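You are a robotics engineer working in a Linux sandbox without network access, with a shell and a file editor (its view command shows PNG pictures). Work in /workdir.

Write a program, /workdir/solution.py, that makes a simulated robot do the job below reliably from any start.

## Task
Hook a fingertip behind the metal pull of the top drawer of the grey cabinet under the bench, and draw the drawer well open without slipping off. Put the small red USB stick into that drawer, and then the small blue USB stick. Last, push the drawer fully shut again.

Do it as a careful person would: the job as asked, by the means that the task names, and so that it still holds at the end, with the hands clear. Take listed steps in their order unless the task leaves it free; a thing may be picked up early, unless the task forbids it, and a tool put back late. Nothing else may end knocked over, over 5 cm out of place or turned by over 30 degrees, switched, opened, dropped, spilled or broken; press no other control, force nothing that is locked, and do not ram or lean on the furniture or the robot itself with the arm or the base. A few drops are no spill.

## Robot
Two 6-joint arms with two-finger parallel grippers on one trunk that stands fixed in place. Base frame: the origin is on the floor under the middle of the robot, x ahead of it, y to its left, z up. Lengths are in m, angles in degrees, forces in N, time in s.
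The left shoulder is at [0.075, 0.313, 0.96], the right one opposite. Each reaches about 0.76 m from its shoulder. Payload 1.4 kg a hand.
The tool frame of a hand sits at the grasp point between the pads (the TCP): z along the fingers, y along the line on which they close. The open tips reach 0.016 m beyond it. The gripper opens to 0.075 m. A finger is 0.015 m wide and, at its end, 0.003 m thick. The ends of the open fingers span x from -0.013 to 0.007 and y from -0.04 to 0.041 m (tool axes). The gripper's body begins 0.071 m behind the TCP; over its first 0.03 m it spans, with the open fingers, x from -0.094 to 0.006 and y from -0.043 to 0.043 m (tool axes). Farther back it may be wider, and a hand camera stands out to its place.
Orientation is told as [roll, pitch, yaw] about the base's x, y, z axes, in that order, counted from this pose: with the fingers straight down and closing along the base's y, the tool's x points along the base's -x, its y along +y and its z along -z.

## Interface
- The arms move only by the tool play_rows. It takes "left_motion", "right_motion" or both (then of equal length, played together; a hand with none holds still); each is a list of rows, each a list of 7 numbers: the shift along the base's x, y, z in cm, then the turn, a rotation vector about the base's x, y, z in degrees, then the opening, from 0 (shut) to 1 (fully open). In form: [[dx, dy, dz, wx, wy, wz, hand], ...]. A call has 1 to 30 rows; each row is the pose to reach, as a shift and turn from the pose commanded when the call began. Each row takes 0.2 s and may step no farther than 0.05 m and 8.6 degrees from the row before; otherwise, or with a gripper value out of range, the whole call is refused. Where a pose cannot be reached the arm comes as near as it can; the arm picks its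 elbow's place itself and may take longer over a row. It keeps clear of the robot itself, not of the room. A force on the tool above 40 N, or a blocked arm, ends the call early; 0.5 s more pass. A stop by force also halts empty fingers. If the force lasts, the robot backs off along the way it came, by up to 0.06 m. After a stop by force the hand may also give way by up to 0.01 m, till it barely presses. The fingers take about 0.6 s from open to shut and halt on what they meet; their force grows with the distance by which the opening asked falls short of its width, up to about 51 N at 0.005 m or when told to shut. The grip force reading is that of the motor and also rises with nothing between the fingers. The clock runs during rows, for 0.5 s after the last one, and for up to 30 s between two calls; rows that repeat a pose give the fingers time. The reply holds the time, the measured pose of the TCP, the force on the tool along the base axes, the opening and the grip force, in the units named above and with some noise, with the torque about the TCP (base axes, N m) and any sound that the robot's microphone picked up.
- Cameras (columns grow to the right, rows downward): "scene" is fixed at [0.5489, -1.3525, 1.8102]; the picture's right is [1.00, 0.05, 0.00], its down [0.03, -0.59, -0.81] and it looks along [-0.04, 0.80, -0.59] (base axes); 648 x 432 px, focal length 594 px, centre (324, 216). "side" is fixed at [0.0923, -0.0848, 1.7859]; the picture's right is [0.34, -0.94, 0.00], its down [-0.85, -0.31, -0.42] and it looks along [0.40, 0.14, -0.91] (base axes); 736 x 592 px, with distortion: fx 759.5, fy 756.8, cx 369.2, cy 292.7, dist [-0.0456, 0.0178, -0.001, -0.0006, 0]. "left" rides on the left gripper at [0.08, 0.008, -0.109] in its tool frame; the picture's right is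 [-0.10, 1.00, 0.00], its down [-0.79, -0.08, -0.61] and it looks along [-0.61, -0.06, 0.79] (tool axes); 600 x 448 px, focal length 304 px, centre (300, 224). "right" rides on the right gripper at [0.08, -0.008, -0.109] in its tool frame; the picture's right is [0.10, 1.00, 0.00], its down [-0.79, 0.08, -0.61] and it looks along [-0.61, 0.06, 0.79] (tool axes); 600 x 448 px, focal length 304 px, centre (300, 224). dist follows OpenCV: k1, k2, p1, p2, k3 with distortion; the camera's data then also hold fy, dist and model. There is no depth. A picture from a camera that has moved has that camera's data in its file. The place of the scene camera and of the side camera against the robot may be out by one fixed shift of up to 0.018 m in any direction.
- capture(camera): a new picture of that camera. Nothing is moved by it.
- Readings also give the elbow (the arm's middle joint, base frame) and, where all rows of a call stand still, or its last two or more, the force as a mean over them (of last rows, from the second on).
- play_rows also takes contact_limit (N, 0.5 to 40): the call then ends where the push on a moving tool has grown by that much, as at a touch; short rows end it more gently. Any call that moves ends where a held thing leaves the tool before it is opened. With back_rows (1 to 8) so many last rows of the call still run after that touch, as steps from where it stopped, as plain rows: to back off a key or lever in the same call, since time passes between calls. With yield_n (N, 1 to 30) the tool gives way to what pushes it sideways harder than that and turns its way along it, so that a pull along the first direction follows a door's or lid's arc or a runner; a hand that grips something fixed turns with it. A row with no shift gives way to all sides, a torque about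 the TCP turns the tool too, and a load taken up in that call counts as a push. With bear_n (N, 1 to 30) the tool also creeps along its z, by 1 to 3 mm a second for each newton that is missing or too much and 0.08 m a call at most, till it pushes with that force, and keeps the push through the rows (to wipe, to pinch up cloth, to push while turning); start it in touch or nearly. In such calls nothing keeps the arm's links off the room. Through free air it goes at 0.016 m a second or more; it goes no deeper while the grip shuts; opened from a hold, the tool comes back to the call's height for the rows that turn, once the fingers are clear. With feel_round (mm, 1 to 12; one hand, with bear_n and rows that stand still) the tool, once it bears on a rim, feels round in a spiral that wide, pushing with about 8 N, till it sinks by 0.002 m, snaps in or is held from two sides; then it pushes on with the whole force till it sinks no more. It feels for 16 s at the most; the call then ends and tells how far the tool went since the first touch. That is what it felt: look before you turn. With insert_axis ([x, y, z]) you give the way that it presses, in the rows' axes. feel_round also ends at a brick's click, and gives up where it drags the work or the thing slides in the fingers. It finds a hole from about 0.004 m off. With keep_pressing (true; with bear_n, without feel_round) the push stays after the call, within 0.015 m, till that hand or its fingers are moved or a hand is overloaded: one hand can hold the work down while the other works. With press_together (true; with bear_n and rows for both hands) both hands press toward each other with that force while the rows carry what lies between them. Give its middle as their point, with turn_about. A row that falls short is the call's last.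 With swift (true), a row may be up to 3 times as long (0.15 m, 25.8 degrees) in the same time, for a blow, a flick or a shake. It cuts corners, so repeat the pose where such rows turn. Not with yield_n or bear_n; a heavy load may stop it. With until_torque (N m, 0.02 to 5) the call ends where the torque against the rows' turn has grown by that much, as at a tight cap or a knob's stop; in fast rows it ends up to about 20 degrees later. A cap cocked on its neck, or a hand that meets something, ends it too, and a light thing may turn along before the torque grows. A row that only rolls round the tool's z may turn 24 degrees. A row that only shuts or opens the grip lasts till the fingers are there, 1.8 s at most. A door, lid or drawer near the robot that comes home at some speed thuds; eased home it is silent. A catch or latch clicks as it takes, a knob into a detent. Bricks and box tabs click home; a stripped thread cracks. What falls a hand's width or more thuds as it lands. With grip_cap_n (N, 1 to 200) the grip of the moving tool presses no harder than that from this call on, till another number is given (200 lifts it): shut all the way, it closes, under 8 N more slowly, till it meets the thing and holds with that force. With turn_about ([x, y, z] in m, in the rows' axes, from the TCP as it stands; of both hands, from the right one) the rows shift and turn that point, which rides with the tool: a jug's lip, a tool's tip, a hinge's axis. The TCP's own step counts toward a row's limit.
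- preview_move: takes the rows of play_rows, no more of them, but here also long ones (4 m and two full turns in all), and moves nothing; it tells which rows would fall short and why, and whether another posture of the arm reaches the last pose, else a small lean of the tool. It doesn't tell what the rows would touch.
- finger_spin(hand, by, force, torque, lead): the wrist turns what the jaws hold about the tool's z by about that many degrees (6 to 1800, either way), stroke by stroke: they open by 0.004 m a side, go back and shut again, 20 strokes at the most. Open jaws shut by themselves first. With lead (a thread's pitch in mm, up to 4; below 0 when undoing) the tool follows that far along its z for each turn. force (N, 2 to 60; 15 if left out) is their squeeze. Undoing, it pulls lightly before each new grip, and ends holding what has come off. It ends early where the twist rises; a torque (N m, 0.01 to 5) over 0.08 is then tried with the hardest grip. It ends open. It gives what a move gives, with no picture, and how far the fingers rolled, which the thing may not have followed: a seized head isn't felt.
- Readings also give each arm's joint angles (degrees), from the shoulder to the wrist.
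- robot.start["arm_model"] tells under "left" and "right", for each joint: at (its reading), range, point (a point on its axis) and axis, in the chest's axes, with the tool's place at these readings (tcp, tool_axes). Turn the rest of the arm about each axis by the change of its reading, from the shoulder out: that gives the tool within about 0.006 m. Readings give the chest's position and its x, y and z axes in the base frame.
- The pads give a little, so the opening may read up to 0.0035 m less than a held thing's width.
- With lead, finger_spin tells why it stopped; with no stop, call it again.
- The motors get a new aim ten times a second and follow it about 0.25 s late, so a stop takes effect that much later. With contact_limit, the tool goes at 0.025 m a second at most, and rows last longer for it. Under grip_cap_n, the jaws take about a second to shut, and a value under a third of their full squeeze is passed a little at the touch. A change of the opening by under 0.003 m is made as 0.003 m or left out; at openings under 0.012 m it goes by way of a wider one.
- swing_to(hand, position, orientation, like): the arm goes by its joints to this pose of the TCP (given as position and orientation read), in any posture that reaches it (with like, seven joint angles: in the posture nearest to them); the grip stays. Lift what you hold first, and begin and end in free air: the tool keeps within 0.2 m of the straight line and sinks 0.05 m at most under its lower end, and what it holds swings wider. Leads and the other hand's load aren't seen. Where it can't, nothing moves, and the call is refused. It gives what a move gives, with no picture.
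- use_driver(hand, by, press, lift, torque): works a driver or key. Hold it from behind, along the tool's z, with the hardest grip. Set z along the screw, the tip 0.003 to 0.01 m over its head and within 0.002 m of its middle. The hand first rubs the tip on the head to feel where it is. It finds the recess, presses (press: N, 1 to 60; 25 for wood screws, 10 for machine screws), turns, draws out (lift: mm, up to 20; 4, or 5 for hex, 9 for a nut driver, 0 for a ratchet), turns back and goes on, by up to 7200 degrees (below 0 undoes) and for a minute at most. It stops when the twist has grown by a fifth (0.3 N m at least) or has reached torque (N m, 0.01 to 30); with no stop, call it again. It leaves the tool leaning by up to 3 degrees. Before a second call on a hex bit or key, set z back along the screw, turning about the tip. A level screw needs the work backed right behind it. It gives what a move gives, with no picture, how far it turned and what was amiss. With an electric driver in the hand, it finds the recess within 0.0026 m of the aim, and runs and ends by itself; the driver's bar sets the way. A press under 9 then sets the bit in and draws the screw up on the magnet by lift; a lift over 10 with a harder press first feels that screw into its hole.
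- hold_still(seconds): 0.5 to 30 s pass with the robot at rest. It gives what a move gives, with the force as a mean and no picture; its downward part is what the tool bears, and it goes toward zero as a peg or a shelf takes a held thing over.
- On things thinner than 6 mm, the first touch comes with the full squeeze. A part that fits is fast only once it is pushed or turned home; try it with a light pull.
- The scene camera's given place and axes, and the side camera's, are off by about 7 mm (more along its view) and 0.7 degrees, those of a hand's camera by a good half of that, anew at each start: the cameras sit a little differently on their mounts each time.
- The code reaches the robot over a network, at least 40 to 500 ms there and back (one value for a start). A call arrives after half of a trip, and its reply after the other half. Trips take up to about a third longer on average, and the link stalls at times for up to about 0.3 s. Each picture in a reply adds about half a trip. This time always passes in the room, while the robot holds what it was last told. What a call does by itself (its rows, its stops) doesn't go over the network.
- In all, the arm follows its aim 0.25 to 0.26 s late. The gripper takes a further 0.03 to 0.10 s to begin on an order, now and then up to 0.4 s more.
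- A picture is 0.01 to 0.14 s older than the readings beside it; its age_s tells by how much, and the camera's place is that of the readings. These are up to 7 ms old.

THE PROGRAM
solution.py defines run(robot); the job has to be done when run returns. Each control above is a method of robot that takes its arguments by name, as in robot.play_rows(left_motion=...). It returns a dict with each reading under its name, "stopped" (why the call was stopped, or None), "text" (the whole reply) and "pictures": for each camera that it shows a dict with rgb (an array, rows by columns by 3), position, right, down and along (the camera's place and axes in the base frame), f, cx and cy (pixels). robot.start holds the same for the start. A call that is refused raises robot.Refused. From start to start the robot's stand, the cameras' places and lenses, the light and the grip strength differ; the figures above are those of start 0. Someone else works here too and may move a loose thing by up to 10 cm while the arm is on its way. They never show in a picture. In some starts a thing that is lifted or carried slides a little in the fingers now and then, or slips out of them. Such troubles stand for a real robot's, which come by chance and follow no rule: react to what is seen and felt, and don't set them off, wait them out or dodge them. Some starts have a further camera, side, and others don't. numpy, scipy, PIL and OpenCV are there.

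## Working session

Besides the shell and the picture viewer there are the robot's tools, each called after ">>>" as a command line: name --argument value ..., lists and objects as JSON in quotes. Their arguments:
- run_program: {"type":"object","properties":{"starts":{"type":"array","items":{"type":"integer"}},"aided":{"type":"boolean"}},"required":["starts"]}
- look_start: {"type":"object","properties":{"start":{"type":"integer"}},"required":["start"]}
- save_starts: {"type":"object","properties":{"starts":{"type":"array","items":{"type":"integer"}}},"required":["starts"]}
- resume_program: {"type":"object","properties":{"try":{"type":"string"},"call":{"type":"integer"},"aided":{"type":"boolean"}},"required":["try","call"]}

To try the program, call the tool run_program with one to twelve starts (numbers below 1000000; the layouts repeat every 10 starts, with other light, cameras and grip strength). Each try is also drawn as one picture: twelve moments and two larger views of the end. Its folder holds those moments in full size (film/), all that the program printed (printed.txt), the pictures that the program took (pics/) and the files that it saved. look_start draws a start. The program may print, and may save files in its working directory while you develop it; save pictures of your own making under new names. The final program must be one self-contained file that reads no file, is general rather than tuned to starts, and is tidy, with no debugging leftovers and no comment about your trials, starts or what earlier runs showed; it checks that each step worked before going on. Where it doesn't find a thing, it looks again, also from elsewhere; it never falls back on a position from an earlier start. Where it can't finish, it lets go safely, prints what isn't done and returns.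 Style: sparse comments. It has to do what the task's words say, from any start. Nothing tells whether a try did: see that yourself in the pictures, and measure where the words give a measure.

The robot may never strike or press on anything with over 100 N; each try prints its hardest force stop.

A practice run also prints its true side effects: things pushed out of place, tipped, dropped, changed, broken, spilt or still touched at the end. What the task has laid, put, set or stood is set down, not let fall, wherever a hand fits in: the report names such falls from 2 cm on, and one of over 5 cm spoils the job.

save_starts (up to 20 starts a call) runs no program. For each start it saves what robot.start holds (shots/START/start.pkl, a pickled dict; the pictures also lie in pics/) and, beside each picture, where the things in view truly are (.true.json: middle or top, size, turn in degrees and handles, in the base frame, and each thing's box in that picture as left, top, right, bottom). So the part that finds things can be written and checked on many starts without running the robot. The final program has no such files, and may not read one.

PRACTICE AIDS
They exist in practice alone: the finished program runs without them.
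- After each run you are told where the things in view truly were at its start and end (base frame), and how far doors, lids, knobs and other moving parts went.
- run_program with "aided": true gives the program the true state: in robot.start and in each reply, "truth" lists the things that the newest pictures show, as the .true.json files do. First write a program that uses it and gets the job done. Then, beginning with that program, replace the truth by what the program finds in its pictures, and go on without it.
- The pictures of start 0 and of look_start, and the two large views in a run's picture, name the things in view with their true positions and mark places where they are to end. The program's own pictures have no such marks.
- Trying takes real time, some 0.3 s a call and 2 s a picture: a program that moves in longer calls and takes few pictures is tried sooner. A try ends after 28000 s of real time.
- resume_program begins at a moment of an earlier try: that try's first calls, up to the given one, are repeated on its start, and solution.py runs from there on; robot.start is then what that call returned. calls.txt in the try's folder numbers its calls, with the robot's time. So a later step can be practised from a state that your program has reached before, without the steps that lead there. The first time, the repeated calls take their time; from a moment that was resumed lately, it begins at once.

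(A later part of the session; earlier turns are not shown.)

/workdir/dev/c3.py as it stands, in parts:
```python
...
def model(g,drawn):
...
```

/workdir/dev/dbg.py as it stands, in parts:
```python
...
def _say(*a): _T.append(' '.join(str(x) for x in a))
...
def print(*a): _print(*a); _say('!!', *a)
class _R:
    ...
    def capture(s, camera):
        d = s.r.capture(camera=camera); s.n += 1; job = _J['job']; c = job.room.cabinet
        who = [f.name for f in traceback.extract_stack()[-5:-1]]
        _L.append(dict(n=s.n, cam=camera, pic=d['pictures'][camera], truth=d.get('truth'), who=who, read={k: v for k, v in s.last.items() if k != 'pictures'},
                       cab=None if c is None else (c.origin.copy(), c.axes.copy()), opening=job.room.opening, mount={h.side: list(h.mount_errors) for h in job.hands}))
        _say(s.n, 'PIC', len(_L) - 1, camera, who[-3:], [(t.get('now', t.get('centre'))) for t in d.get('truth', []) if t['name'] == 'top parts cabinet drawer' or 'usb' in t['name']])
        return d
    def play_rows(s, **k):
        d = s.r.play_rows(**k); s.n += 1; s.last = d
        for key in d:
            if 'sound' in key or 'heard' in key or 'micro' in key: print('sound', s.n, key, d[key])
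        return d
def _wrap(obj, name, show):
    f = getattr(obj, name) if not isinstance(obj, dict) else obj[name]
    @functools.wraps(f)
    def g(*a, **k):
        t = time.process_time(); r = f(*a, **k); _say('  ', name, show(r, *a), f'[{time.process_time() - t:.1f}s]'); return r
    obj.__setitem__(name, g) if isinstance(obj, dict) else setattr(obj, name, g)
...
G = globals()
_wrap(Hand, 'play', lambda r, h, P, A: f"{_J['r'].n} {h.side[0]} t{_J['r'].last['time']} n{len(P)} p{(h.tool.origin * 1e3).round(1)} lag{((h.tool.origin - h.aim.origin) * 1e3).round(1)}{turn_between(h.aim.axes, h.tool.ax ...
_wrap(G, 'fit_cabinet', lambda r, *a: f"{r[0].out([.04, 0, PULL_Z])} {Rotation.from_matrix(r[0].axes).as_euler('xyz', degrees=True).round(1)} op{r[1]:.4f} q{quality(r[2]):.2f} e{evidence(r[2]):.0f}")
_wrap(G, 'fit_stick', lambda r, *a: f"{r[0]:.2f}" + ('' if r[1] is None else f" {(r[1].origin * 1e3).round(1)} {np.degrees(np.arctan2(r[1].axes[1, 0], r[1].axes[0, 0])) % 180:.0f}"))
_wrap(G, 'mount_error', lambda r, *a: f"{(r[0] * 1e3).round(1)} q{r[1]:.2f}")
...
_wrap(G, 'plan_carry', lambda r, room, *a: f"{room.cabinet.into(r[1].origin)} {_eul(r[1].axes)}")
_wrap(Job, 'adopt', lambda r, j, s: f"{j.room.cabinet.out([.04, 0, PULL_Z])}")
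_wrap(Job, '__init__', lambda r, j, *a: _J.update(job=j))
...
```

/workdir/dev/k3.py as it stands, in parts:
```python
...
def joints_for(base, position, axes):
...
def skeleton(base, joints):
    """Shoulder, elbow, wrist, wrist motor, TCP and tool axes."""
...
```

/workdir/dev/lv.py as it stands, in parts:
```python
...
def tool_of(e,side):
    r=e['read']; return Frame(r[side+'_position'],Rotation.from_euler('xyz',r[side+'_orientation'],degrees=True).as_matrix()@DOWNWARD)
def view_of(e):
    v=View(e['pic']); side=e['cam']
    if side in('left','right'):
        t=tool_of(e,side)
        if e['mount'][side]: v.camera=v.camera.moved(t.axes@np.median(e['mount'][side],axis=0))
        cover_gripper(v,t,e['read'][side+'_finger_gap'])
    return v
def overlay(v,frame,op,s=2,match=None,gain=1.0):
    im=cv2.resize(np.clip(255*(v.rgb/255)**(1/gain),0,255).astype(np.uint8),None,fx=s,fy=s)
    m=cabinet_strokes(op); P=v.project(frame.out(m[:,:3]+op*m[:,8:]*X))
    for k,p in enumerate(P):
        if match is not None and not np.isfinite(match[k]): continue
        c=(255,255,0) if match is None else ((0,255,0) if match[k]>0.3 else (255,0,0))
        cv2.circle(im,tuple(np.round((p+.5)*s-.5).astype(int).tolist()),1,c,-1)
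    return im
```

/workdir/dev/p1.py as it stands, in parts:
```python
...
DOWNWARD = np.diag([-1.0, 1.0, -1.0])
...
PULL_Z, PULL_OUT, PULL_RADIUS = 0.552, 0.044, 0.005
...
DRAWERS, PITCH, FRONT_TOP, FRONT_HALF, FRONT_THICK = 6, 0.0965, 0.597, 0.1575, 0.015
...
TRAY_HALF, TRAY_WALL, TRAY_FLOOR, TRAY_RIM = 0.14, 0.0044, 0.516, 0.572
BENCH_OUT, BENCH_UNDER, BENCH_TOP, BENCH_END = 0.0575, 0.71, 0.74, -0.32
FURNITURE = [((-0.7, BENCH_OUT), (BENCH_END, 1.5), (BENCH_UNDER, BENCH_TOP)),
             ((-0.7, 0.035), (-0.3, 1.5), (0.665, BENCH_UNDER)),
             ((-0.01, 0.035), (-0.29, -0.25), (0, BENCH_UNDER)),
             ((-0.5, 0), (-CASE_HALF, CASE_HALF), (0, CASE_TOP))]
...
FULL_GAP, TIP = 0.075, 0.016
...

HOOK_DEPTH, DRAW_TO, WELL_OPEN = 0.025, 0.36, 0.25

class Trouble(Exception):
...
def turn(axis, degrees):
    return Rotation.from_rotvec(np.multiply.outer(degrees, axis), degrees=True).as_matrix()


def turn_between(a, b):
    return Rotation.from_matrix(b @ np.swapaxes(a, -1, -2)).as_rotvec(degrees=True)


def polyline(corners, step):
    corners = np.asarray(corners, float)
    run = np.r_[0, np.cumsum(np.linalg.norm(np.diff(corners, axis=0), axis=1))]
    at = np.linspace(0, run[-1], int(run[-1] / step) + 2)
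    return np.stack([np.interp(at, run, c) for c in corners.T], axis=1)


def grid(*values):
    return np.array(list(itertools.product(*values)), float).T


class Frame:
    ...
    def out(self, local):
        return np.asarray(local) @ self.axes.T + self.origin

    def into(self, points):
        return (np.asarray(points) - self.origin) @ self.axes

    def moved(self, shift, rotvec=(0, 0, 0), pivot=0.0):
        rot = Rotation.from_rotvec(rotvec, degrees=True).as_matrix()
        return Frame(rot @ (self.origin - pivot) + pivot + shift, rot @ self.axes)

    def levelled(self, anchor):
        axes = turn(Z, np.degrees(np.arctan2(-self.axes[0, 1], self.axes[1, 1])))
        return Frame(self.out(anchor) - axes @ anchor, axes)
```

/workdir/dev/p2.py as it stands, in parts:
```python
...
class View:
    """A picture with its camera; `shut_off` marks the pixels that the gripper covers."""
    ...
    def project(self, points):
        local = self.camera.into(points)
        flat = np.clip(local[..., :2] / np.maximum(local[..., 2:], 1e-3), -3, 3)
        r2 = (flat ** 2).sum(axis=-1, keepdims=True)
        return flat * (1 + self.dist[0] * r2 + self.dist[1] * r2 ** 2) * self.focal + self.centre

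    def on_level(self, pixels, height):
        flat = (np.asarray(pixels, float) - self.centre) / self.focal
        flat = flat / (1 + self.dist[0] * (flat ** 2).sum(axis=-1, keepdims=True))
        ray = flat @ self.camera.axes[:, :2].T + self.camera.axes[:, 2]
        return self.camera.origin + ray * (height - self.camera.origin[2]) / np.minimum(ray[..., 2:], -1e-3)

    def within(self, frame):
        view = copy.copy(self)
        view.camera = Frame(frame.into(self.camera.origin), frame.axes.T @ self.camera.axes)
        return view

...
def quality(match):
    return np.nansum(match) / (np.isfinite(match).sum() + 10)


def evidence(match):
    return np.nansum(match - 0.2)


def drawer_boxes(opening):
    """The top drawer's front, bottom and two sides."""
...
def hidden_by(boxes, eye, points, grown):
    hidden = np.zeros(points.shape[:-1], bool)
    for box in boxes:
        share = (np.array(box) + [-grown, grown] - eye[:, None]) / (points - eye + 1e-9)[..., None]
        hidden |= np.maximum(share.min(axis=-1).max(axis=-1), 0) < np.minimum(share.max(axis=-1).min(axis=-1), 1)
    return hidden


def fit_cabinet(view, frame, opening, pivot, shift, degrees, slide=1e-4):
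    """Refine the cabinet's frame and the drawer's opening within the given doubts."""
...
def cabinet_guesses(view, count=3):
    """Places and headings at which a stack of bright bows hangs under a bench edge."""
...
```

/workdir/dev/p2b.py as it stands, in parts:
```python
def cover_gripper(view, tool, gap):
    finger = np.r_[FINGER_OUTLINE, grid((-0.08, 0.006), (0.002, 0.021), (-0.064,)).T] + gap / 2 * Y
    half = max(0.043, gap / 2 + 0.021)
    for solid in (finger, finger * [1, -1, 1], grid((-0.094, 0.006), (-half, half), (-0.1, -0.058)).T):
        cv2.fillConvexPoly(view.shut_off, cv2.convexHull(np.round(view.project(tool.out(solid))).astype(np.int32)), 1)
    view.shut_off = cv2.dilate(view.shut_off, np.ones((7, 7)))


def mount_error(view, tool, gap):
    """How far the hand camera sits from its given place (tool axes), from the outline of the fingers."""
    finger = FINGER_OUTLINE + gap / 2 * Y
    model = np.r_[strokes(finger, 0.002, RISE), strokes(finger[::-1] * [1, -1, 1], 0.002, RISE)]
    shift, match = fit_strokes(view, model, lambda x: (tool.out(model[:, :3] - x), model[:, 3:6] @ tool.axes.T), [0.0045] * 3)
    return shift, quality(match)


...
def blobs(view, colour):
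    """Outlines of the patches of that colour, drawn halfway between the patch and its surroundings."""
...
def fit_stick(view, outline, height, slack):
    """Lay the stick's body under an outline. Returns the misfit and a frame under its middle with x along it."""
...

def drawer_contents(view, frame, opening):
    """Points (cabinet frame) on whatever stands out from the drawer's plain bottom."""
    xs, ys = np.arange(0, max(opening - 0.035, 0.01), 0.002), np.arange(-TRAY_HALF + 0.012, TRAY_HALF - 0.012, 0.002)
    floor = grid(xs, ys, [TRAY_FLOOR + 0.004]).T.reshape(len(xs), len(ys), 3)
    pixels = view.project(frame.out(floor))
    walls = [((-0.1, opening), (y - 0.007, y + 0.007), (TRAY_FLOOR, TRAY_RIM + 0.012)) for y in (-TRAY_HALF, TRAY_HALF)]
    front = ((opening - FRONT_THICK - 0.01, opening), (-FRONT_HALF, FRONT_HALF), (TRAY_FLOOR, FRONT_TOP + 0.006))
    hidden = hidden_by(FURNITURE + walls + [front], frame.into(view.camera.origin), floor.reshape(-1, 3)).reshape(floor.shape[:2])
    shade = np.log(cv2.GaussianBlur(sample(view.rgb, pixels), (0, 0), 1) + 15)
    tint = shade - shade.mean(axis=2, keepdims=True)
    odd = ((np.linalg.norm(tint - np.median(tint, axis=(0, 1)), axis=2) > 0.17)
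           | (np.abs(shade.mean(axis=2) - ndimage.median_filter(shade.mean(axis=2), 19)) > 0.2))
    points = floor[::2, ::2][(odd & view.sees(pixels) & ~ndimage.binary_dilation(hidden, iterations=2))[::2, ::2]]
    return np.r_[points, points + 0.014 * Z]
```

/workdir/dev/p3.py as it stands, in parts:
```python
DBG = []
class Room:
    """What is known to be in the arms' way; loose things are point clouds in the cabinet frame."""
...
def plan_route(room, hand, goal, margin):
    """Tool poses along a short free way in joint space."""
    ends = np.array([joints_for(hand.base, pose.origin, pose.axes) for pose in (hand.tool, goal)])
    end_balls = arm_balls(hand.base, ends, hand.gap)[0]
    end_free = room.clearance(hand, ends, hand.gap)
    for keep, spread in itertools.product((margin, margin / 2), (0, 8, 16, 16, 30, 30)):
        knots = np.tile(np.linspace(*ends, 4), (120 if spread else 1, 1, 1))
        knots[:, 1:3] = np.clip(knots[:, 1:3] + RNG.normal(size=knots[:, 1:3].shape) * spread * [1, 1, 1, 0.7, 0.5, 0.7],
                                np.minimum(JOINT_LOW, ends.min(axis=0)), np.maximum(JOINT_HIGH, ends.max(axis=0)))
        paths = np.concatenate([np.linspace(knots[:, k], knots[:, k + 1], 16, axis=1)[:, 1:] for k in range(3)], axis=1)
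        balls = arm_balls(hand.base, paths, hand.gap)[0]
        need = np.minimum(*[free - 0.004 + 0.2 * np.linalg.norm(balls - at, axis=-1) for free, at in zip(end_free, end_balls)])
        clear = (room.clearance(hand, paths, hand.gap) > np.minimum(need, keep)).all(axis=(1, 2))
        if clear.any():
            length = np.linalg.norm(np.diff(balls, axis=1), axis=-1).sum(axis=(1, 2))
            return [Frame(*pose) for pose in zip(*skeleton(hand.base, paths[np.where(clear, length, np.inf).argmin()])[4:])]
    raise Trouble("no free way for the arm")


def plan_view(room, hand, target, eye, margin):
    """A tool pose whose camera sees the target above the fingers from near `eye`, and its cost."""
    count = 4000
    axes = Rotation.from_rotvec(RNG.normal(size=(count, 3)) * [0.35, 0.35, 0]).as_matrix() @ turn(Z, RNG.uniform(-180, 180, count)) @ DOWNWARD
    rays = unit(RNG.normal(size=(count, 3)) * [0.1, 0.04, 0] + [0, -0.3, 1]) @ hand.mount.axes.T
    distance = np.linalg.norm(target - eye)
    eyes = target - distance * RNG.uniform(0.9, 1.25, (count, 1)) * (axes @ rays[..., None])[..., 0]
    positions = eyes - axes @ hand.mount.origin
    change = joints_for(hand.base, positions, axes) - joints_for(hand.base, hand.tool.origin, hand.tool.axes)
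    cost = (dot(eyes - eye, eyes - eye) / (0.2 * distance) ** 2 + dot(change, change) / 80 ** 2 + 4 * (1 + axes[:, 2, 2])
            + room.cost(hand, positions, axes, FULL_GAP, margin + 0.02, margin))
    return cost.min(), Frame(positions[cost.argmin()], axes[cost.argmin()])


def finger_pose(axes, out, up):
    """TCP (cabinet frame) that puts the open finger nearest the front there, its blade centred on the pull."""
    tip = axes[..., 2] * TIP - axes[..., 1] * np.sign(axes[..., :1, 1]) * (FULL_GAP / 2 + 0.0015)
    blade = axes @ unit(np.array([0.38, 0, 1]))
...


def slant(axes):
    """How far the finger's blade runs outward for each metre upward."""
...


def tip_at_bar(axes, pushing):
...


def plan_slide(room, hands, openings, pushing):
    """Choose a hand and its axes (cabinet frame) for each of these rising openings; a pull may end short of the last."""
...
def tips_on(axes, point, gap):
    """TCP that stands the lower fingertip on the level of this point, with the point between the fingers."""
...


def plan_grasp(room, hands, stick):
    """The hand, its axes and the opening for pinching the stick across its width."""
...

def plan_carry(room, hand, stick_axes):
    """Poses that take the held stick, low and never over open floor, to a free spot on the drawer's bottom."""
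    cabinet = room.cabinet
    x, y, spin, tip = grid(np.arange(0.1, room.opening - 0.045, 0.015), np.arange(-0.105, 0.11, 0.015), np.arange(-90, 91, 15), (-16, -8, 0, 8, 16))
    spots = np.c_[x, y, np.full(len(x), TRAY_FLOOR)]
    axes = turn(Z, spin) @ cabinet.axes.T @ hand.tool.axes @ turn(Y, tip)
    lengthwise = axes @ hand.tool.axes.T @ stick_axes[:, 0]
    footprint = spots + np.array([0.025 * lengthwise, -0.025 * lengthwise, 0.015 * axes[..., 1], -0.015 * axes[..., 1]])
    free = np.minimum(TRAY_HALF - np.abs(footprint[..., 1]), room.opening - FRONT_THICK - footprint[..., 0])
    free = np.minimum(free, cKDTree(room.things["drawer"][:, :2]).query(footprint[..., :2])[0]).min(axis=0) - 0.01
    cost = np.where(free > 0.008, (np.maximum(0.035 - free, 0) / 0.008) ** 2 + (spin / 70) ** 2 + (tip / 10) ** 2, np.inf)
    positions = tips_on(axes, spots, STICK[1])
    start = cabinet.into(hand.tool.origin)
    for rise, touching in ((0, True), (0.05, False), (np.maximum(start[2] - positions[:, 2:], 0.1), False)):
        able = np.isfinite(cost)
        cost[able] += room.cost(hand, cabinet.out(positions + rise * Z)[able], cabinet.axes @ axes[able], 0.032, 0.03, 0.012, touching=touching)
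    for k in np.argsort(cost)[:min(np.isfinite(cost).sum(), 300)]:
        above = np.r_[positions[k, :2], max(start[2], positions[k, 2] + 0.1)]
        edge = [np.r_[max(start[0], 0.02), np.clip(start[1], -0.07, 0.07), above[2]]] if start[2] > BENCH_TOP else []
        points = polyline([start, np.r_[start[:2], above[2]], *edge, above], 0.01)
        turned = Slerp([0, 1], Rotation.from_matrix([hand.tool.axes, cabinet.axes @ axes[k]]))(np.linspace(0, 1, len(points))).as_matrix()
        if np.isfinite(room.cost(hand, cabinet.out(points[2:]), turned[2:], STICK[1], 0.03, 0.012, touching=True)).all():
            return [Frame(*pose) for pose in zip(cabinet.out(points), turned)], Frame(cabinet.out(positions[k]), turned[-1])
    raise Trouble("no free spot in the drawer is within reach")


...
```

```bash
cd /workdir/dev && python3 - <<'EOF'
s=open('p3.py').read()
s=s.replace("DBG = []\n","")
import re
s=re.sub(r"; DBG.append\(.*\n","\n",s); s=re.sub(r" +DBG.append\(.*\n","",s)
a=s.index("def plan_carry")
s=s[:a]+'''def plan_carry(room, hand, lengthwise):
    """Poses that take the held stick, low and never over open floor, to above a free spot in the drawer; and that spot."""
    cabinet = room.cabinet
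    x, y, spin, tip = grid(np.arange(0.1, room.opening - 0.045, 0.015), np.arange(-0.105, 0.11, 0.015),
                           np.arange(-120, 121, 15), np.arange(-24, 25, 8))
    spots = np.c_[x, y, np.full(len(x), TRAY_FLOOR)]
    axes = turn(Z, spin) @ cabinet.axes.T @ hand.tool.axes @ turn(Y, tip)
    extent = np.array([0.025 * axes @ lengthwise, (hand.gap / 2 + 0.006) * axes[..., 1]])
    footprint = spots + np.r_[extent, -extent]
    free = np.minimum(TRAY_HALF - np.abs(footprint[..., 1]), room.opening - FRONT_THICK - TRAY_WALL - footprint[..., 0])
    free = np.minimum(free, cKDTree(room.things["drawer"][:, :2]).query(footprint[..., :2])[0]).min(axis=0) - 0.01
    cost = np.where(free > 0.004, (np.maximum(0.035 - free, 0) / 0.008) ** 2 + (spin / 70) ** 2 + (tip / 9) ** 2, np.inf)
    positions = tips_on(axes, spots, hand.gap)
    start = cabinet.into(hand.tool.origin)
    top = max(start[2], FRONT_TOP + 0.04)
    for share in (0, 0.2, 0.5, 1):
        able = np.isfinite(cost)
        raised = positions[able] + share * (top - positions[able, 2:]) * Z
        cost[able] += room.cost(hand, cabinet.out(raised), cabinet.axes @ axes[able], hand.gap + LET_GO, 0.04, 0.012,
                                touching=share == 0) / 2
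    for k in np.argsort(cost)[:min(np.isfinite(cost).sum(), 1000)]:
        edge = [(max(start[0], 0.02), np.clip(start[1], -0.07, 0.07), top)] if start[2] > BENCH_TOP else []
        points = cabinet.out(polyline([start, (*start[:2], top), *edge, (*positions[k, :2], top)], 0.01))
        ends = Rotation.from_matrix([hand.tool.axes, cabinet.axes @ axes[k]])
        turned = Slerp([0, 1], ends)(np.linspace(0, 1, len(points))).as_matrix()
        if np.isfinite(room.cost(hand, points[2:], turned[2:], hand.gap, 0.03, 0.012, touching=True)).all():
            return [Frame(*pose) for pose in zip(points, turned)], Frame(cabinet.out(positions[k]), turned[-1])
    raise Trouble("no free spot in the drawer is within reach")


# ---------------------------------------------------------------- moving

class Hand:
    """One arm. `reading` and `command` are poses as the robot tells them; `tool` and `aim` allow for its joints' offsets."""

    def __init__(self, robot, side):
        self.robot, self.side = robot, side
        self.sign = 1 if side == "left" else -1
        self.base = robot.start["chest position"] + np.array(robot.start["arm_model"][side]["point"][0]) * [1, 1, 0]
        self.parking = Frame(self.base + [0.19, self.sign * 0.1, 0.02], DOWNWARD)
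        self.offsets = np.zeros(6)
        self.read(robot.start)
        self.command, self.asked_gap = self.reading, FULL_GAP
        self.mount = self.reading.local(View(robot.start["pictures"][side]).camera)
        self.mount_errors = []
        self.look(robot.start["pictures"][side])

    def joints(self, pose):
        return joints_for(self.base, pose.origin, pose.axes)

    def bent(self, pose, degrees):
        return Frame(*skeleton(self.base, self.joints(pose) + degrees)[4:])

    @property
    def tool(self):
        return self.bent(self.reading, self.offsets)

    @property
    def aim(self):
        return self.bent(self.command, self.offsets)

    @property
    def lag(self):
        return self.reading.origin - self.command.origin

    def read(self, reply):
        angles = Rotation.from_euler("xyz", reply[self.side + "_orientation"], degrees=True)
        self.reading = Frame(reply[self.side + "_position"], angles.as_matrix() @ DOWNWARD)
        self.gap = reply[self.side + "_finger_gap"]

    def look(self, picture=None):
        """The hand camera's view, with the camera placed in the tool frame."""
        view = View(picture or self.robot.capture(camera=self.side)["pictures"][self.side])
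        axes = view.camera.axes @ self.mount.axes.T
        self.reading, view.camera = Frame(view.camera.origin - axes @ self.mount.origin, axes), self.mount
        if self.gap > 0.07 and len(self.mount_errors) < 5:
            error, fit = mount_error(view, self.gap)
            if fit > 0.3:
                self.mount_errors.append(error)
        if self.mount_errors:
            view.camera = self.mount.moved(np.median(self.mount_errors, axis=0))
        cover_gripper(view, self.gap)
        return view

    def play(self, positions, axes):
        told = self.bent(Frame(positions, axes), -self.offsets)
        rows = np.c_[(told.origin - self.command.origin) * 100, turn_between(self.command.axes, told.axes),
                     np.full(len(axes), self.asked_gap / FULL_GAP)]
        reply = self.robot.play_rows(**{self.side + "_motion": rows.tolist()})
        lead = self.joints(self.command) - self.joints(self.reading)
        self.read(reply)
        self.command = Frame(told.origin[-1], told.axes[-1])
        cut_short = reply["stopped"] or next((reply[key] for key in reply if "out of reach" in key), None)
        if cut_short:
            self.command = self.reading if reply["stopped"] else self.bent(self.reading, lead)
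            raise Trouble(f"the {self.side} arm stopped: {cut_short}")

    def follow(self, poses, speed, rest=1):
        """Go through the poses at up to `speed` (m/s), easing in and out."""
        points = np.array([pose.origin for pose in (self.aim, *poses)])
        axes = np.array([pose.axes for pose in (self.aim, *poses)])
        rows = np.maximum(np.linalg.norm(np.diff(points, axis=0), axis=1) / (0.2 * speed),
                          np.linalg.norm(turn_between(axes[:-1], axes[1:]), axis=1) / min(6, 50 * speed))
        run = np.r_[0, np.cumsum(rows + 1e-6)]
        bounds = np.linspace(0, run[-1], int(run[-1] / 24) + 2)
        for begin, end in zip(bounds, bounds[1:]):
            count = int(end - begin) + 3
            pace = np.minimum(np.minimum(np.arange(count) + 0.5, count - 0.5 - np.arange(count)) / 2, 1)
            at = np.r_[np.minimum(begin + (end - begin) * np.cumsum(pace) / pace.sum(), end), [end] * rest]
            self.play(np.stack([np.interp(at, run, c) for c in points.T], axis=1),
                      Slerp(run, Rotation.from_matrix(axes))(at).as_matrix())

    def drive(self, poses, speed, most_lag=0.02):
        """Follow the poses with the soft joints aimed ahead by what they now fall short."""
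        lead = (self.joints(self.command) - self.joints(self.reading)) / max(np.linalg.norm(self.lag) / most_lag, 1)
        self.follow([self.bent(pose, lead) for pose in poses], speed)

    def reach(self, goal, speed=0.05, within=0.003, tries=3):
        for _ in range(tries):
            self.drive([goal], speed)
            if np.linalg.norm(self.tool.origin - goal.origin) < within:
                return True
        return False

    def shift(self, by, speed=0.05):
        self.follow([self.aim.moved(by)], speed)

    def grip(self, gap):
        if gap != self.asked_gap:
            self.asked_gap = min(gap, FULL_GAP)
            self.follow([self.aim], 0.05, rest=2)

    def touch_down(self, level):
        """Sink in small steps until the hand stops following, which is due with the TCP at about that level."""
        heights = [self.tool.origin[2]] * 2
        while self.tool.origin[2] > level - 0.025:
            self.shift(-0.003 * Z)
            heights.append(self.tool.origin[2])
            firm = 0.011 if heights[-1] < level + 0.005 else 0.016
            if self.lag[2] > 0.025 or (self.lag[2] > firm and heights[-3] - heights[-1] < 0.0015):
                return
        raise Trouble("the hand met no surface")


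'''
s=s.replace("np.array([joints_for(hand.base, pose.origin, pose.axes) for pose in (hand.tool, goal)])","np.array([hand.joints(hand.tool), hand.joints(goal)])")
s=s.replace("joints_for(hand.base, hand.tool.origin, hand.tool.axes)","hand.joints(hand.tool)")
open('p3.py','w').write(s)

s=open('p1.py').read()
s=s.replace('''    def moved(self''','''    def local(self, other):
        return Frame(self.into(other.origin), self.axes.T @ other.axes)

    def placed(self, local):
        return Frame(self.out(local.origin), self.axes @ local.axes)

    def moved(self''')
s=s.replace("HOOK_DEPTH, DRAW_TO, WELL_OPEN = 0.025, 0.36, 0.25","HOOK_DEPTH, DRAW_TO, WELL_OPEN, SHUT, LET_GO = 0.025, 0.32, 0.26, 0.004, 0.016")
open('p1.py','w').write(s)
s=open('p2.py').read()
s=s.replace("view.camera = Frame(frame.into(self.camera.origin), frame.axes.T @ self.camera.axes)","view.camera = frame.local(self.camera)")
open('p2.py','w').write(s)
s=open('p2b.py').read()
s=s.replace("def cover_gripper(view, tool, gap)","def cover_gripper(view, gap)").replace("view.project(tool.out(solid))","view.project(solid)")
s=s.replace("def mount_error(view, tool, gap)","def mount_error(view, gap)").replace("(tool.out(model[:, :3] - x), model[:, 3:6] @ tool.axes.T), [0.0045] * 3)","(model[:, :3] - x, model[:, 3:6]), np.full(3, 0.0045))")
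s=s.replace("def drawer_contents(view, frame, opening)","def drawer_contents(view, opening)").replace("view.project(frame.out(floor))","view.project(floor)")
a=s.index("    walls = "); b=s.index("    shade = ")
s=s[:a]+"    hidden = hidden_by(FURNITURE + drawer_boxes(opening), view.camera.origin, floor + 0.003 * Z, 0.006)\n"+s[b:]
open('p2b.py','w').write(s)
EOF
cat > p4.py <<'EOF'
# ---------------------------------------------------------------- the job

class Job:
    def __init__(self, robot):
        self.robot = robot
        self.room = Room()
        self.hands = [Hand(robot, side) for side in ("left", "right")]
        self.hand = self.hands[0]
        self.fixed_cameras = [name for name in ("side", "scene") if name in robot.start["pictures"]]
        self.rough_cabinet, self.sightings = None, []
        self.held, self.taken_at = None, None
        self.last_seen = {}

    def fixed_views(self):
        for name in self.fixed_cameras:
            yield View(self.robot.capture(camera=name)["pictures"][name])

    def travel(self, goal, margin=0.04, hand=None):
        hand = hand or self.hand
        hand.follow(plan_route(self.room, hand, goal, margin), 0.16)

    def park(self, but=None):
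        for hand in self.hands:
            if hand is not but and np.linalg.norm(hand.tool.origin - hand.parking.origin) > 0.04:
                self.travel(hand.parking, 0.05, hand)

    def use(self, hand):
        self.park(but=hand)
        self.hand = hand

    def look_from(self, eye, target, margin=0.04, hands=None):
        """Take a hand-camera picture of a place in the cabinet frame, keeping to the working hand if it can."""
        plans = {hand: plan_view(self.room, hand, *self.room.cabinet.out([target, eye]), margin)
                 for hand in hands or self.hands}
        hand = min(plans, key=lambda hand: plans[hand][0] + 10 * (hand is not self.hand))
        if not np.isfinite(plans[hand][0]):
            raise Trouble("no hand can get a view")
        self.use(hand)
        self.travel(plans[hand][1], margin)
        hand.grip(FULL_GAP)
        return hand.look()

    def aside(self, hand):
        return np.sign(self.room.cabinet.into(hand.base)[1])

    # -- finding the cabinet

    def calibrate(self):
        """Fit the cabinet's place and both arms' joint offsets to every sighting of the cabinet by a hand camera."""
        anchor = np.array([PULL_OUT, 0, PULL_Z])

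        def unpack(x):
            cabinet = self.rough_cabinet.moved(0.015 * np.r_[x[:2], 0], 0.8 * x[2] * Z, self.rough_cabinet.origin)
            return cabinet, dict(zip(self.hands, x[3:].reshape(2, 6) * [1, 1.5, 2, 3, 2.5, 2]))

        def misses(x):
            cabinet, offsets = unpack(x)
            found = []
            for hand, reading, seen in self.sightings:
                seen = hand.bent(reading, offsets[hand]).placed(seen)
                found.append(np.r_[(seen.out(anchor) - cabinet.out(anchor)) / 0.003, turn_between(cabinet.axes, seen.axes) / 0.5])
            return np.concatenate([x, *found, 1.5 * found[-1]])

        self.room.cabinet, offsets = unpack(least_squares(misses, np.zeros(15), loss="soft_l1", f_scale=2).x)
        for hand in self.hands:
            hand.offsets = offsets[hand]

    def refit(self, view, shift=0.004, degrees=1.0, slide=1e-4, anywhere=False):
        """Fit the cabinet in the working hand's view; returns the view with its camera in the cabinet frame."""
        expected = self.hand.tool.local(self.room.cabinet)
        openings = [self.room.opening] * 2 + list(np.arange(0, 0.38, 0.025) if anywhere else [])
        fits = [fit_cabinet(view, expected, opening, 0.0, shift, degrees, slide) for opening in openings]
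        seen, opening, match = max(fits, key=lambda fit: evidence(fit[2]))
        if quality(match) < 0.33 or evidence(match) < 15:
            raise Trouble("the cabinet is not seen where it was expected")
        self.room.opening = max(opening, 0.0)
        self.sightings.append((self.hand, self.hand.reading, seen))
        self.calibrate()
        return view.within(seen)

    def search_views(self):
        yield [View(self.robot.start["pictures"][name]) for name in self.fixed_cameras]
        self.park()
        yield list(self.fixed_views())
        for heading, hand in itertools.product((-30, 10), self.hands):
            self.use(hand)
            self.travel(Frame(*skeleton(hand.base, np.array([hand.sign * heading, 0, 92, 88, 0, 0]))[4:]))
            view = hand.look()
            view.camera = hand.tool.placed(view.camera)
            yield [view]

    def find_cabinet(self):
        def merit(fit):
            return evidence(fit[2]) - (fit[0].out(PULL_Z * Z)[2] - PULL_Z) ** 2 / 0.008 ** 2

        for views in self.search_views():
            seen, _, match = max((fit_cabinet(view, guess, 0.0, guess.out(0.5 * Z), 0.015, np.array([1, 1, 4]))
                                  for view in views for guess in cabinet_guesses(view)), key=merit)
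            if evidence(match) < 15:
                continue
            level = seen.levelled(PULL_Z * Z)
            self.room.cabinet = self.rough_cabinet = Frame(level.origin * [1, 1, 0], level.axes)
            self.sightings = []
            try:
                for hand in sorted(self.hands, key=lambda hand: -np.linalg.norm(hand.base - level.origin)):
                    self.refit(self.look_from((0.32, 0, 0.95), (0.02, 0, 0.48), 0.08, [hand]), 0.02, 3)
                    self.refit(self.view_front([hand]), 0.006, 1.5)
                return
            except Trouble as trouble:
                print(f"Looking again: {trouble}")
        raise Trouble("the cabinet was not found")

    # -- the drawer

    def view_front(self, hands=None):
        return self.look_from((0.26, 0.12 * self.aside(self.hand), 0.78), (0.02, 0, 0.51), 0.045, hands)

    def view_drawer(self, anywhere=False, aside=0.1):
        """Look into the drawer, measure its opening and note what lies in it."""
        view = self.look_from((0.29, aside * self.aside(self.hand), 0.95), (0.17, 0, TRAY_FLOOR))
        view = self.refit(view, slide=0.008, anywhere=anywhere)
        self.room.things["drawer"] = drawer_contents(view, self.room.opening)
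        return view

    def finger_at(self, axes, out, rise=0.0):
        """The pose with the finger's blade through the point `out` at hooking depth, drawn up along it by `rise`."""
        return self.room.cabinet.placed(Frame(finger_pose(axes, out + rise * slant(axes), rise - HOOK_DEPTH), axes))

    def finger_out(self):
        tool = self.room.cabinet.local(self.hand.tool)
        return (tool.origin - finger_pose(tool.axes, 0.0, 0.0))[0]

    def lower_finger(self, axes, out):
        hand = self.hand
        self.travel(self.finger_at(axes, self.room.opening + out + 0.02, 0.085))
        for rise in (0.05, 0.033):
            self.refit(hand.look(), slide=0.003 if self.room.opening > SHUT else 1e-4)
            hand.reach(self.finger_at(axes, self.room.opening + out, rise))
        if not hand.reach(self.finger_at(axes, self.room.opening + out), 0.03, within=0.006):
            self.lift_finger(0.0)
            raise Trouble("the finger did not go down beside the pull")

    def lift_finger(self, out):
        hand, cabinet = self.hand, self.room.cabinet
        hand.follow([hand.tool.moved(out * cabinet.axes[:, 0])], 0.04)
        hand.shift(cabinet.axes @ [0.07 * slant(cabinet.local(hand.aim).axes), 0, 0.07])

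    def slide_drawer(self, path, openings, pushing):
        poses = [self.finger_at(axes, opening + tip_at_bar(axes, pushing)) for axes, opening in zip(path, openings)]
        for part in np.split(np.arange(len(poses)), (2, 3, 4, 6, 9, 13))[::-1 if pushing else 1]:
            if len(part):
                self.hand.drive([poses[k] for k in sorted(part, reverse=pushing)], 0.05, 0.06)
                self.room.opening = max(self.finger_out() - tip_at_bar(self.room.cabinet.local(self.hand.tool).axes, pushing), 0)

    def open_drawer(self):
        room = self.room
        if room.opening > SHUT:
            self.view_drawer(anywhere=True)
        if room.opening < WELL_OPEN:
            openings = np.linspace(room.opening, DRAW_TO, int((DRAW_TO - room.opening) / 0.02) + 2)
            hand, path = plan_slide(room, self.hands, openings, False)
            self.use(hand)
            self.lower_finger(path[0], min(0.022, tip_at_bar(path[0], False) - 0.008))
            try:
                self.slide_drawer(path, openings, False)
            finally:
                self.lift_finger(-0.006)
            self.view_drawer(anywhere=True)
        if room.opening < WELL_OPEN:
            raise Trouble(f"the drawer came out only {room.opening:.2f} m")

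    def shut_drawer(self):
        room = self.room
        self.view_drawer(anywhere=True)
        openings = np.linspace(0, room.opening, int(room.opening / 0.02) + 2)
        hand, path = plan_slide(room, self.hands, openings, True)
        self.use(hand)
        hand.grip(FULL_GAP)
        self.lower_finger(path[-1], tip_at_bar(path[-1], True) + 0.015)
        room.things.pop("drawer")
        try:
            self.slide_drawer(path, openings, True)
            for _ in range(8):
                hand.drive([self.finger_at(path[0], self.finger_out() - 0.007)], 0.02, 0.06)
                if hand.lag @ room.cabinet.axes[:, 0] > 0.05:
                    break
        finally:
            self.lift_finger(0.012)
        self.refit(self.view_front(), slide=0.008, anywhere=True)
        if room.opening > SHUT:
            raise Trouble(f"the drawer still stands {room.opening * 1000:.0f} mm open")

    # -- the sticks

    def sticks_in(self, view, colour):
        """Sticks of that colour on the bench or in the drawer (cabinet frame), the best match first."""
        areas = {BENCH_TOP: (-0.35, BENCH_OUT + 0.03, 0.4), TRAY_FLOOR: (-0.05, self.room.opening, FRONT_HALF)}
        found = []
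        for outline, (height, (back, front, half)) in itertools.product(blobs(view, colour), areas.items()):
            x, y, _ = view.on_level(outline.mean(axis=0), height)
            if back < x < front and abs(y) < half:
                misfit, stick = fit_stick(view, outline, height, 0.008)
                if misfit < 2:
                    found.append((misfit, Frame(np.r_[stick.origin[:2], height], stick.axes)))
        return [stick for _, stick in sorted(found, key=lambda item: item[0])]

    def view_bench(self, place, distance):
        view = self.look_from(place + distance * np.array([0.45, 0, 0.89]), place)
        return view.within(self.hand.tool.local(self.room.cabinet))

    def leads(self, colour):
        """Places where the stick seems to be, from ever more viewpoints."""
        def views():
            yield from (view.within(self.room.cabinet) for view in self.fixed_views())
            for y, aside in ((-0.08, 0.1), (0.15, -0.12), (-0.22, 0.0)):
                yield self.view_bench(np.array([-0.08, y, BENCH_TOP]), 0.35)
                yield self.view_drawer(aside=aside)

        if colour in self.last_seen:
            yield self.last_seen.pop(colour)
        for view in views():
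            yield from (stick.origin for stick in self.sticks_in(view, colour)[:2])

    def find_stick(self, colour):
        for place in self.leads(colour):
            view = self.view_drawer() if place[2] < BENCH_UNDER else self.view_bench(place, 0.25)
            others = self.sticks_in(view, "blue" if colour == "red" else "red")
            outline = grid((-0.025, -0.01, 0.01, 0.025), (-0.005, 0.005), [0.005]).T
            self.room.things["other stick"] = np.reshape([other.out(outline) for other in others], (-1, 3))
            for stick in self.sticks_in(view, colour):
                return self.room.cabinet.placed(stick)
        raise Trouble(f"the {colour} stick was not found")

    def sight(self, colour, stick):
        """The stick as the working hand's camera sees it now, and whether it lies as before."""
        view = self.hand.look()
        view.camera = self.hand.tool.placed(view.camera)
        fits = [fit_stick(view, outline, stick.origin[2], 0.004) for outline in blobs(view, colour)]
        misfit, seen = min(fits, key=lambda fit: fit[0], default=(np.inf, None))
        still = misfit < 4 and np.linalg.norm(seen.origin - stick.origin) < 0.015
        if misfit < 2:
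            return seen, still and abs(seen.axes[:, 0] @ stick.axes[:, 1]) < 0.15
        if still:
            return stick, True
        raise Trouble(f"the {colour} stick is no longer in view")

    def pick(self, colour, stick):
        level = stick.origin[2]
        for _ in range(4):
            stick = Frame(np.r_[stick.origin[:2], level], stick.axes)
            hand, axes, gap = plan_grasp(self.room, self.hands, stick)

            def over(rise):
                return Frame(tips_on(axes, stick.origin + rise * Z, gap), axes)

            self.use(hand)
            hand.grip(gap)
            self.travel(over(0.05), 0.035)
            stick, still = self.sight(colour, stick)
            if still:
                hand.reach(over(0.022))
                stick, still = self.sight(colour, stick)
            if still:
                break
        else:
            raise Trouble(f"the {colour} stick does not lie still")
        try:
            hand.reach(over(0.01), within=0.004, tries=2)
            hand.touch_down(over(0).origin[2])
            along, across, above = (hand.tool.origin - over(0).origin) @ stick.axes
            if abs(along) > 0.012 or abs(across) > 0.011 or above > 0.007:
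                raise Trouble(f"the fingers did not settle round the {colour} stick")
            hand.grip(0.0)
            if hand.gap < 0.005:
                hand.grip(gap)
                raise Trouble(f"the fingers missed the {colour} stick")
            self.held, self.taken_at = hand.tool.axes.T @ stick.axes[:, 0], hand.tool
        finally:
            hand.follow([over(0.045)], 0.05)

    def holding(self):
        if self.hand.gap < 0.005:
            self.held = None
        return self.held is not None

    def set_down(self, spot):
        hand = self.hand
        hand.reach(spot.moved(0.02 * Z), within=0.005, tries=2)
        if not self.holding():
            raise Trouble("the stick has left the fingers")
        hand.touch_down(spot.origin[2])
        hand.shift(0.004 * Z)
        hand.grip(hand.gap + LET_GO)
        self.held = None
        hand.follow([spot.moved(0.05 * Z)], 0.05)

    def stow(self, colour):
        if not self.holding():
            stick = self.find_stick(colour)
            if stick.origin[2] < BENCH_UNDER:
                return
            self.pick(colour, stick)
        if not self.holding():
            raise Trouble("the stick has left the fingers")
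        way, spot = plan_carry(self.room, self.hand, self.held)
        self.hand.follow(way[1:] + [spot.moved(0.05 * Z)], 0.12)
        self.set_down(spot)
        self.hand.follow(way[-1:], 0.12)
        self.last_seen[colour] = self.room.cabinet.into(spot.origin)
        if self.find_stick(colour).origin[2] > BENCH_UNDER:
            raise Trouble(f"the {colour} stick is not in the drawer")

    def withdraw(self):
        if self.holding():
            self.travel(self.taken_at.moved(0.045 * Z), 0.03)
            self.set_down(self.taken_at)
        self.park()


def attempt(robot, step, tries):
    for _ in range(tries):
        try:
            step()
            return True
        except (Trouble, robot.Refused) as trouble:
            print(f"Trouble: {trouble}")
    return False


def run(robot):
    job = Job(robot)
    steps = [("find the cabinet", job.find_cabinet, 2),
             ("open the top drawer", job.open_drawer, 5),
             ("put the red stick in", lambda: job.stow("red"), 8),
             ("put the blue stick in", lambda: job.stow("blue"), 8),
             ("shut the drawer", job.shut_drawer, 4)]
    while steps and attempt(robot, *steps[0][1:]):
        print(f"Done: {steps.pop(0)[0]}")
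    left = [name for name, _, _ in steps]
    if not attempt(robot, job.withdraw, 3):
        left.append("take the hands clear")
    if left:
        print("Not done: " + ", ".join(left))
EOF
python3 - <<'EOF'
s=open('/workdir/dev/dbg.py').read()
a=s.index("_wrap(Hand, 'play'"); b=s.index("_wrap(G, 'fit_stick'")
s=s[:a]+'''def _c(p): c = _J['job'].room.cabinet; return ((p if c is None else c.into(p)) * 1e3).round(0)
def _v(p): c = _J['job'].room.cabinet; return (p if c is None else np.array(p) @ c.axes).round(0)
_P = []
def _play(r, h, P, A):
    last = _J['r'].last; who = [f.name for f in traceback.extract_stack() if f.name not in ('g', '_play', 'follow', 'shift')][-2:]
    _P.append(dict(n=_J['r'].n, side=h.side, who=who, q=h.joints(h.reading), qc=h.joints(h.command), F=last[h.side + '_wrist_force'], M=last[h.side + '_moment'], base=h.base))
    return f"{_J['r'].n} {h.side[0]} {who[0][:6]}/{who[1][:5]} p{_c(h.tool.origin)} lag{_v(h.lag * 1e3)}{(h.joints(h.reading) - h.joints(h.command)).round(1)} F{_v(last[h.side + '_wrist_force'])} g{h.gap * 1e3:.0f}".replace('. ', ' ').replace('  ', ' ').replace('  ', ' ')
_wrap(Hand, 'play', _play)
_wrap(G, 'fit_cabinet', lambda r, v, f, o, p, *a: f"d{((r[0].out(f.into(p * np.ones(3))) - p) * 1e3).round(0)} {turn_between(f.axes, r[0].axes).round(1)} op{r[1]:.4f} q{quality(r[2]):.2f} e{evidence(r[2]):.0f}")
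'''+s[b:]
s=s.replace("""_wrap(Job, 'adopt', lambda r, j, s: f"{j.room.cabinet.out([.04, 0, PULL_Z])}")""","""_wrap(Job, 'calibrate', lambda r, j: f"{j.room.cabinet.out([PULL_OUT, 0, PULL_Z])} {j.hand.offsets.round(1)} op{j.room.opening:.4f}")""")
s=s.replace("""mount={h.side""","""off={h.side: h.offsets.copy() for h in job.hands}, things=dict(job.room.things), mount={h.side""")
s=s.replace("""_say('  ', name, show(r, *a), f'[{time.process_time() - t:.1f}s]')""","""t = time.process_time() - t; _say(' ', name, show(r, *a), f'[{t:.1f}s]' * (t > 0.5))""")
open('/workdir/dev/dbg.py','w').write(s)
s=open('/workdir/dev/lv.py').read()
a=s.index("def view_of"); b=s.index("def overlay")
s=s[:a]+'''def view_of(e):
    v=View(e['pic']); side=e['cam']
    if side in('left','right'):
        t=tool_of(e,side); v.camera=t.local(v.camera)
        if e['mount'][side]: v.camera=v.camera.moved(np.median(e['mount'][side],axis=0))
        cover_gripper(v,e['read'][side+'_finger_gap']); v.camera=t.placed(v.camera)
    return v
'''+s[b:]
open('/workdir/dev/lv.py','w').write(s)
EOF
sh build.sh; python3 -c "import sys; sys.path.insert(0,'/workdir'); import solution"
```

```text
(no output)
```

>>> run_program --starts '[0,1,2]' --aided true

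```text
start 0: the program ran to its end; ended at 284 s after 135 calls; force stops 0; side effects: none; picture: runs/014_start0/film.png
truly, at the start (base frame, m): top parts cabinet drawer middle [0.743, 0.177, 0.536], slid to 0.0 (shut 0.0, open 0.375); usb stick middle [0.647, 0.152, 0.744], turned -45.0 degrees; usb stick middle [0.577, 0.223, 0.744], turned -45.0 degrees
truly, at the end (base frame, m): top parts cabinet drawer middle [0.743, 0.177, 0.536], slid to -0.0 (shut 0.0, open 0.375); usb stick middle [0.709, 0.231, 0.52], turned -113.0 degrees; usb stick middle [0.71, 0.276, 0.52], turned -136.0 degrees
truly, parts that move: top parts cabinet drawer slides from 0 (shut) to 375 (open) mm: 0 at the start, 0 to 311.2 on the way, -0 at the end; second parts cabinet drawer slides from 0 (shut) to 375 (open) mm: 0 at the start, 0 to 0 on the way, 0 at the end; third parts cabinet drawer slides from 0 (shut) to 375 (open) mm: 0 at the start, 0 to 0 on the way, 0 at the end; fourth parts cabinet drawer slides from 0 (shut) to 375 (open) mm: 0 at the start, 0 to 0 on the way, 0 at the end; fifth parts cabinet drawer slides from 0 (shut) to 375 (open) mm: 0 at the start, 0 to 0 on the way, 0 at the end
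Done: find the cabinet
Done: open the top drawer
Done: put the red stick in
Done: put the blue stick in
Trouble: neither hand can follow the drawer's pull
Trouble: neither hand can follow the drawer's pull
sound 125 heard click
Done: shut the drawer

start 1: the program ran to its end; ended at 258 s after 132 calls; force stops 1, the hardest at 40 N; side effects: none; picture: runs/014_start1/film.png
truly, at the start (base frame, m): top parts cabinet drawer middle [0.707, 0.212, 0.536], slid to 0.0 (shut 0.0, open 0.375); usb stick middle [0.612, 0.188, 0.744], turned -45.0 degrees; usb stick middle [0.541, 0.258, 0.744], turned -45.0 degrees
truly, at the end (base frame, m): top parts cabinet drawer middle [0.707, 0.212, 0.536], slid to -0.0 (shut 0.0, open 0.375); usb stick middle [0.659, 0.282, 0.52], turned -3.0 degrees; usb stick middle [0.729, 0.218, 0.52], turned -104.0 degrees
truly, parts that move: top parts cabinet drawer slides from 0 (shut) to 375 (open) mm: 0 at the start, 0 to 314.1 on the way, -0 at the end; second parts cabinet drawer slides from 0 (shut) to 375 (open) mm: 0 at the start, 0 to 0 on the way, 0 at the end; third parts cabinet drawer slides from 0 (shut) to 375 (open) mm: 0 at the start, 0 to 0 on the way, 0 at the end; fourth parts cabinet drawer slides from 0 (shut) to 375 (open) mm: 0 at the start, 0 to 0 on the way, 0 at the end; fifth parts cabinet drawer slides from 0 (shut) to 375 (open) mm: 0 at the start, 0 to 0 on the way, 0 at the end
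Done: find the cabinet
Done: open the top drawer
Done: put the red stick in
Trouble: the left arm stopped: stopped in row 3 (left hand): the force on the tool passed its limit at 40 N (the readings are from after the stop); the commanded pose is now the measured one
Done: put the blue stick in
sound 122 heard click
Done: shut the drawer

start 2: the program ran to its end; ended at 255 s after 120 calls; force stops 0; side effects: none; picture: runs/014_start2/film.png
truly, at the start (base frame, m): top parts cabinet drawer middle [0.566, -0.283, 0.536], slid to 0.0 (shut 0.0, open 0.375); usb stick middle [0.541, -0.188, 0.744], turned -135.0 degrees; usb stick middle [0.612, -0.117, 0.744], turned -135.0 degrees; coin cell middle [0.503, -0.532, 0.752], turned -135.0 degrees; screwdriver middle [0.633, -0.442, 0.751], turned -133.0 degrees; wide supply plug middle [0.694, -0.375, 0.745], turned -150.0 degrees; spare motherboard middle [0.559, -0.604, 0.76], turned -135.0 degrees; processor middle [0.59, -0.626, 0.753], turned -135.0 degrees
truly, at the end (base frame, m): top parts cabinet drawer middle [0.343, -0.061, 0.536], slid to 0.3146 (shut 0.0, open 0.375); usb stick middle [0.384, -0.045, 0.52], turned -60.0 degrees; top parts cabinet drawer inside top [0.4, -0.118, 0.516], turned -135.0 degrees; usb stick middle [0.315, -0.134, 0.52], turned -166.0 degrees; coin cell middle [0.503, -0.532, 0.752], turned -135.0 degrees; screwdriver middle [0.633, -0.442, 0.751], turned -133.0 degrees; solid state drive middle [0.258, -0.782, 0.743], turned -130.0 degrees
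truly, parts that move: top parts cabinet drawer slides from 0 (shut) to 375 (open) mm: 0 at the start, 0 to 316.2 on the way, 314.6 at the end; second parts cabinet drawer slides from 0 (shut) to 375 (open) mm: 0 at the start, 0 to 0 on the way, 0 at the end; third parts cabinet drawer slides from 0 (shut) to 375 (open) mm: 0 at the start, 0 to 0 on the way, 0 at the end; fourth parts cabinet drawer slides from 0 (shut) to 375 (open) mm: 0 at the start, 0 to 0 on the way, 0 at the end; fifth parts cabinet drawer slides from 0 (shut) to 375 (open) mm: 0 at the start, 0 to 0 on the way, 0 at the end
Done: find the cabinet
Trouble: no free way for the arm
Done: open the top drawer
Done: put the red stick in
Done: put the blue stick in
Trouble: the cabinet is not seen where it was expected
Trouble: the cabinet is not seen where it was expected
Trouble: no free way for the arm
Trouble: no free way for the arm
Not done: shut the drawer
```

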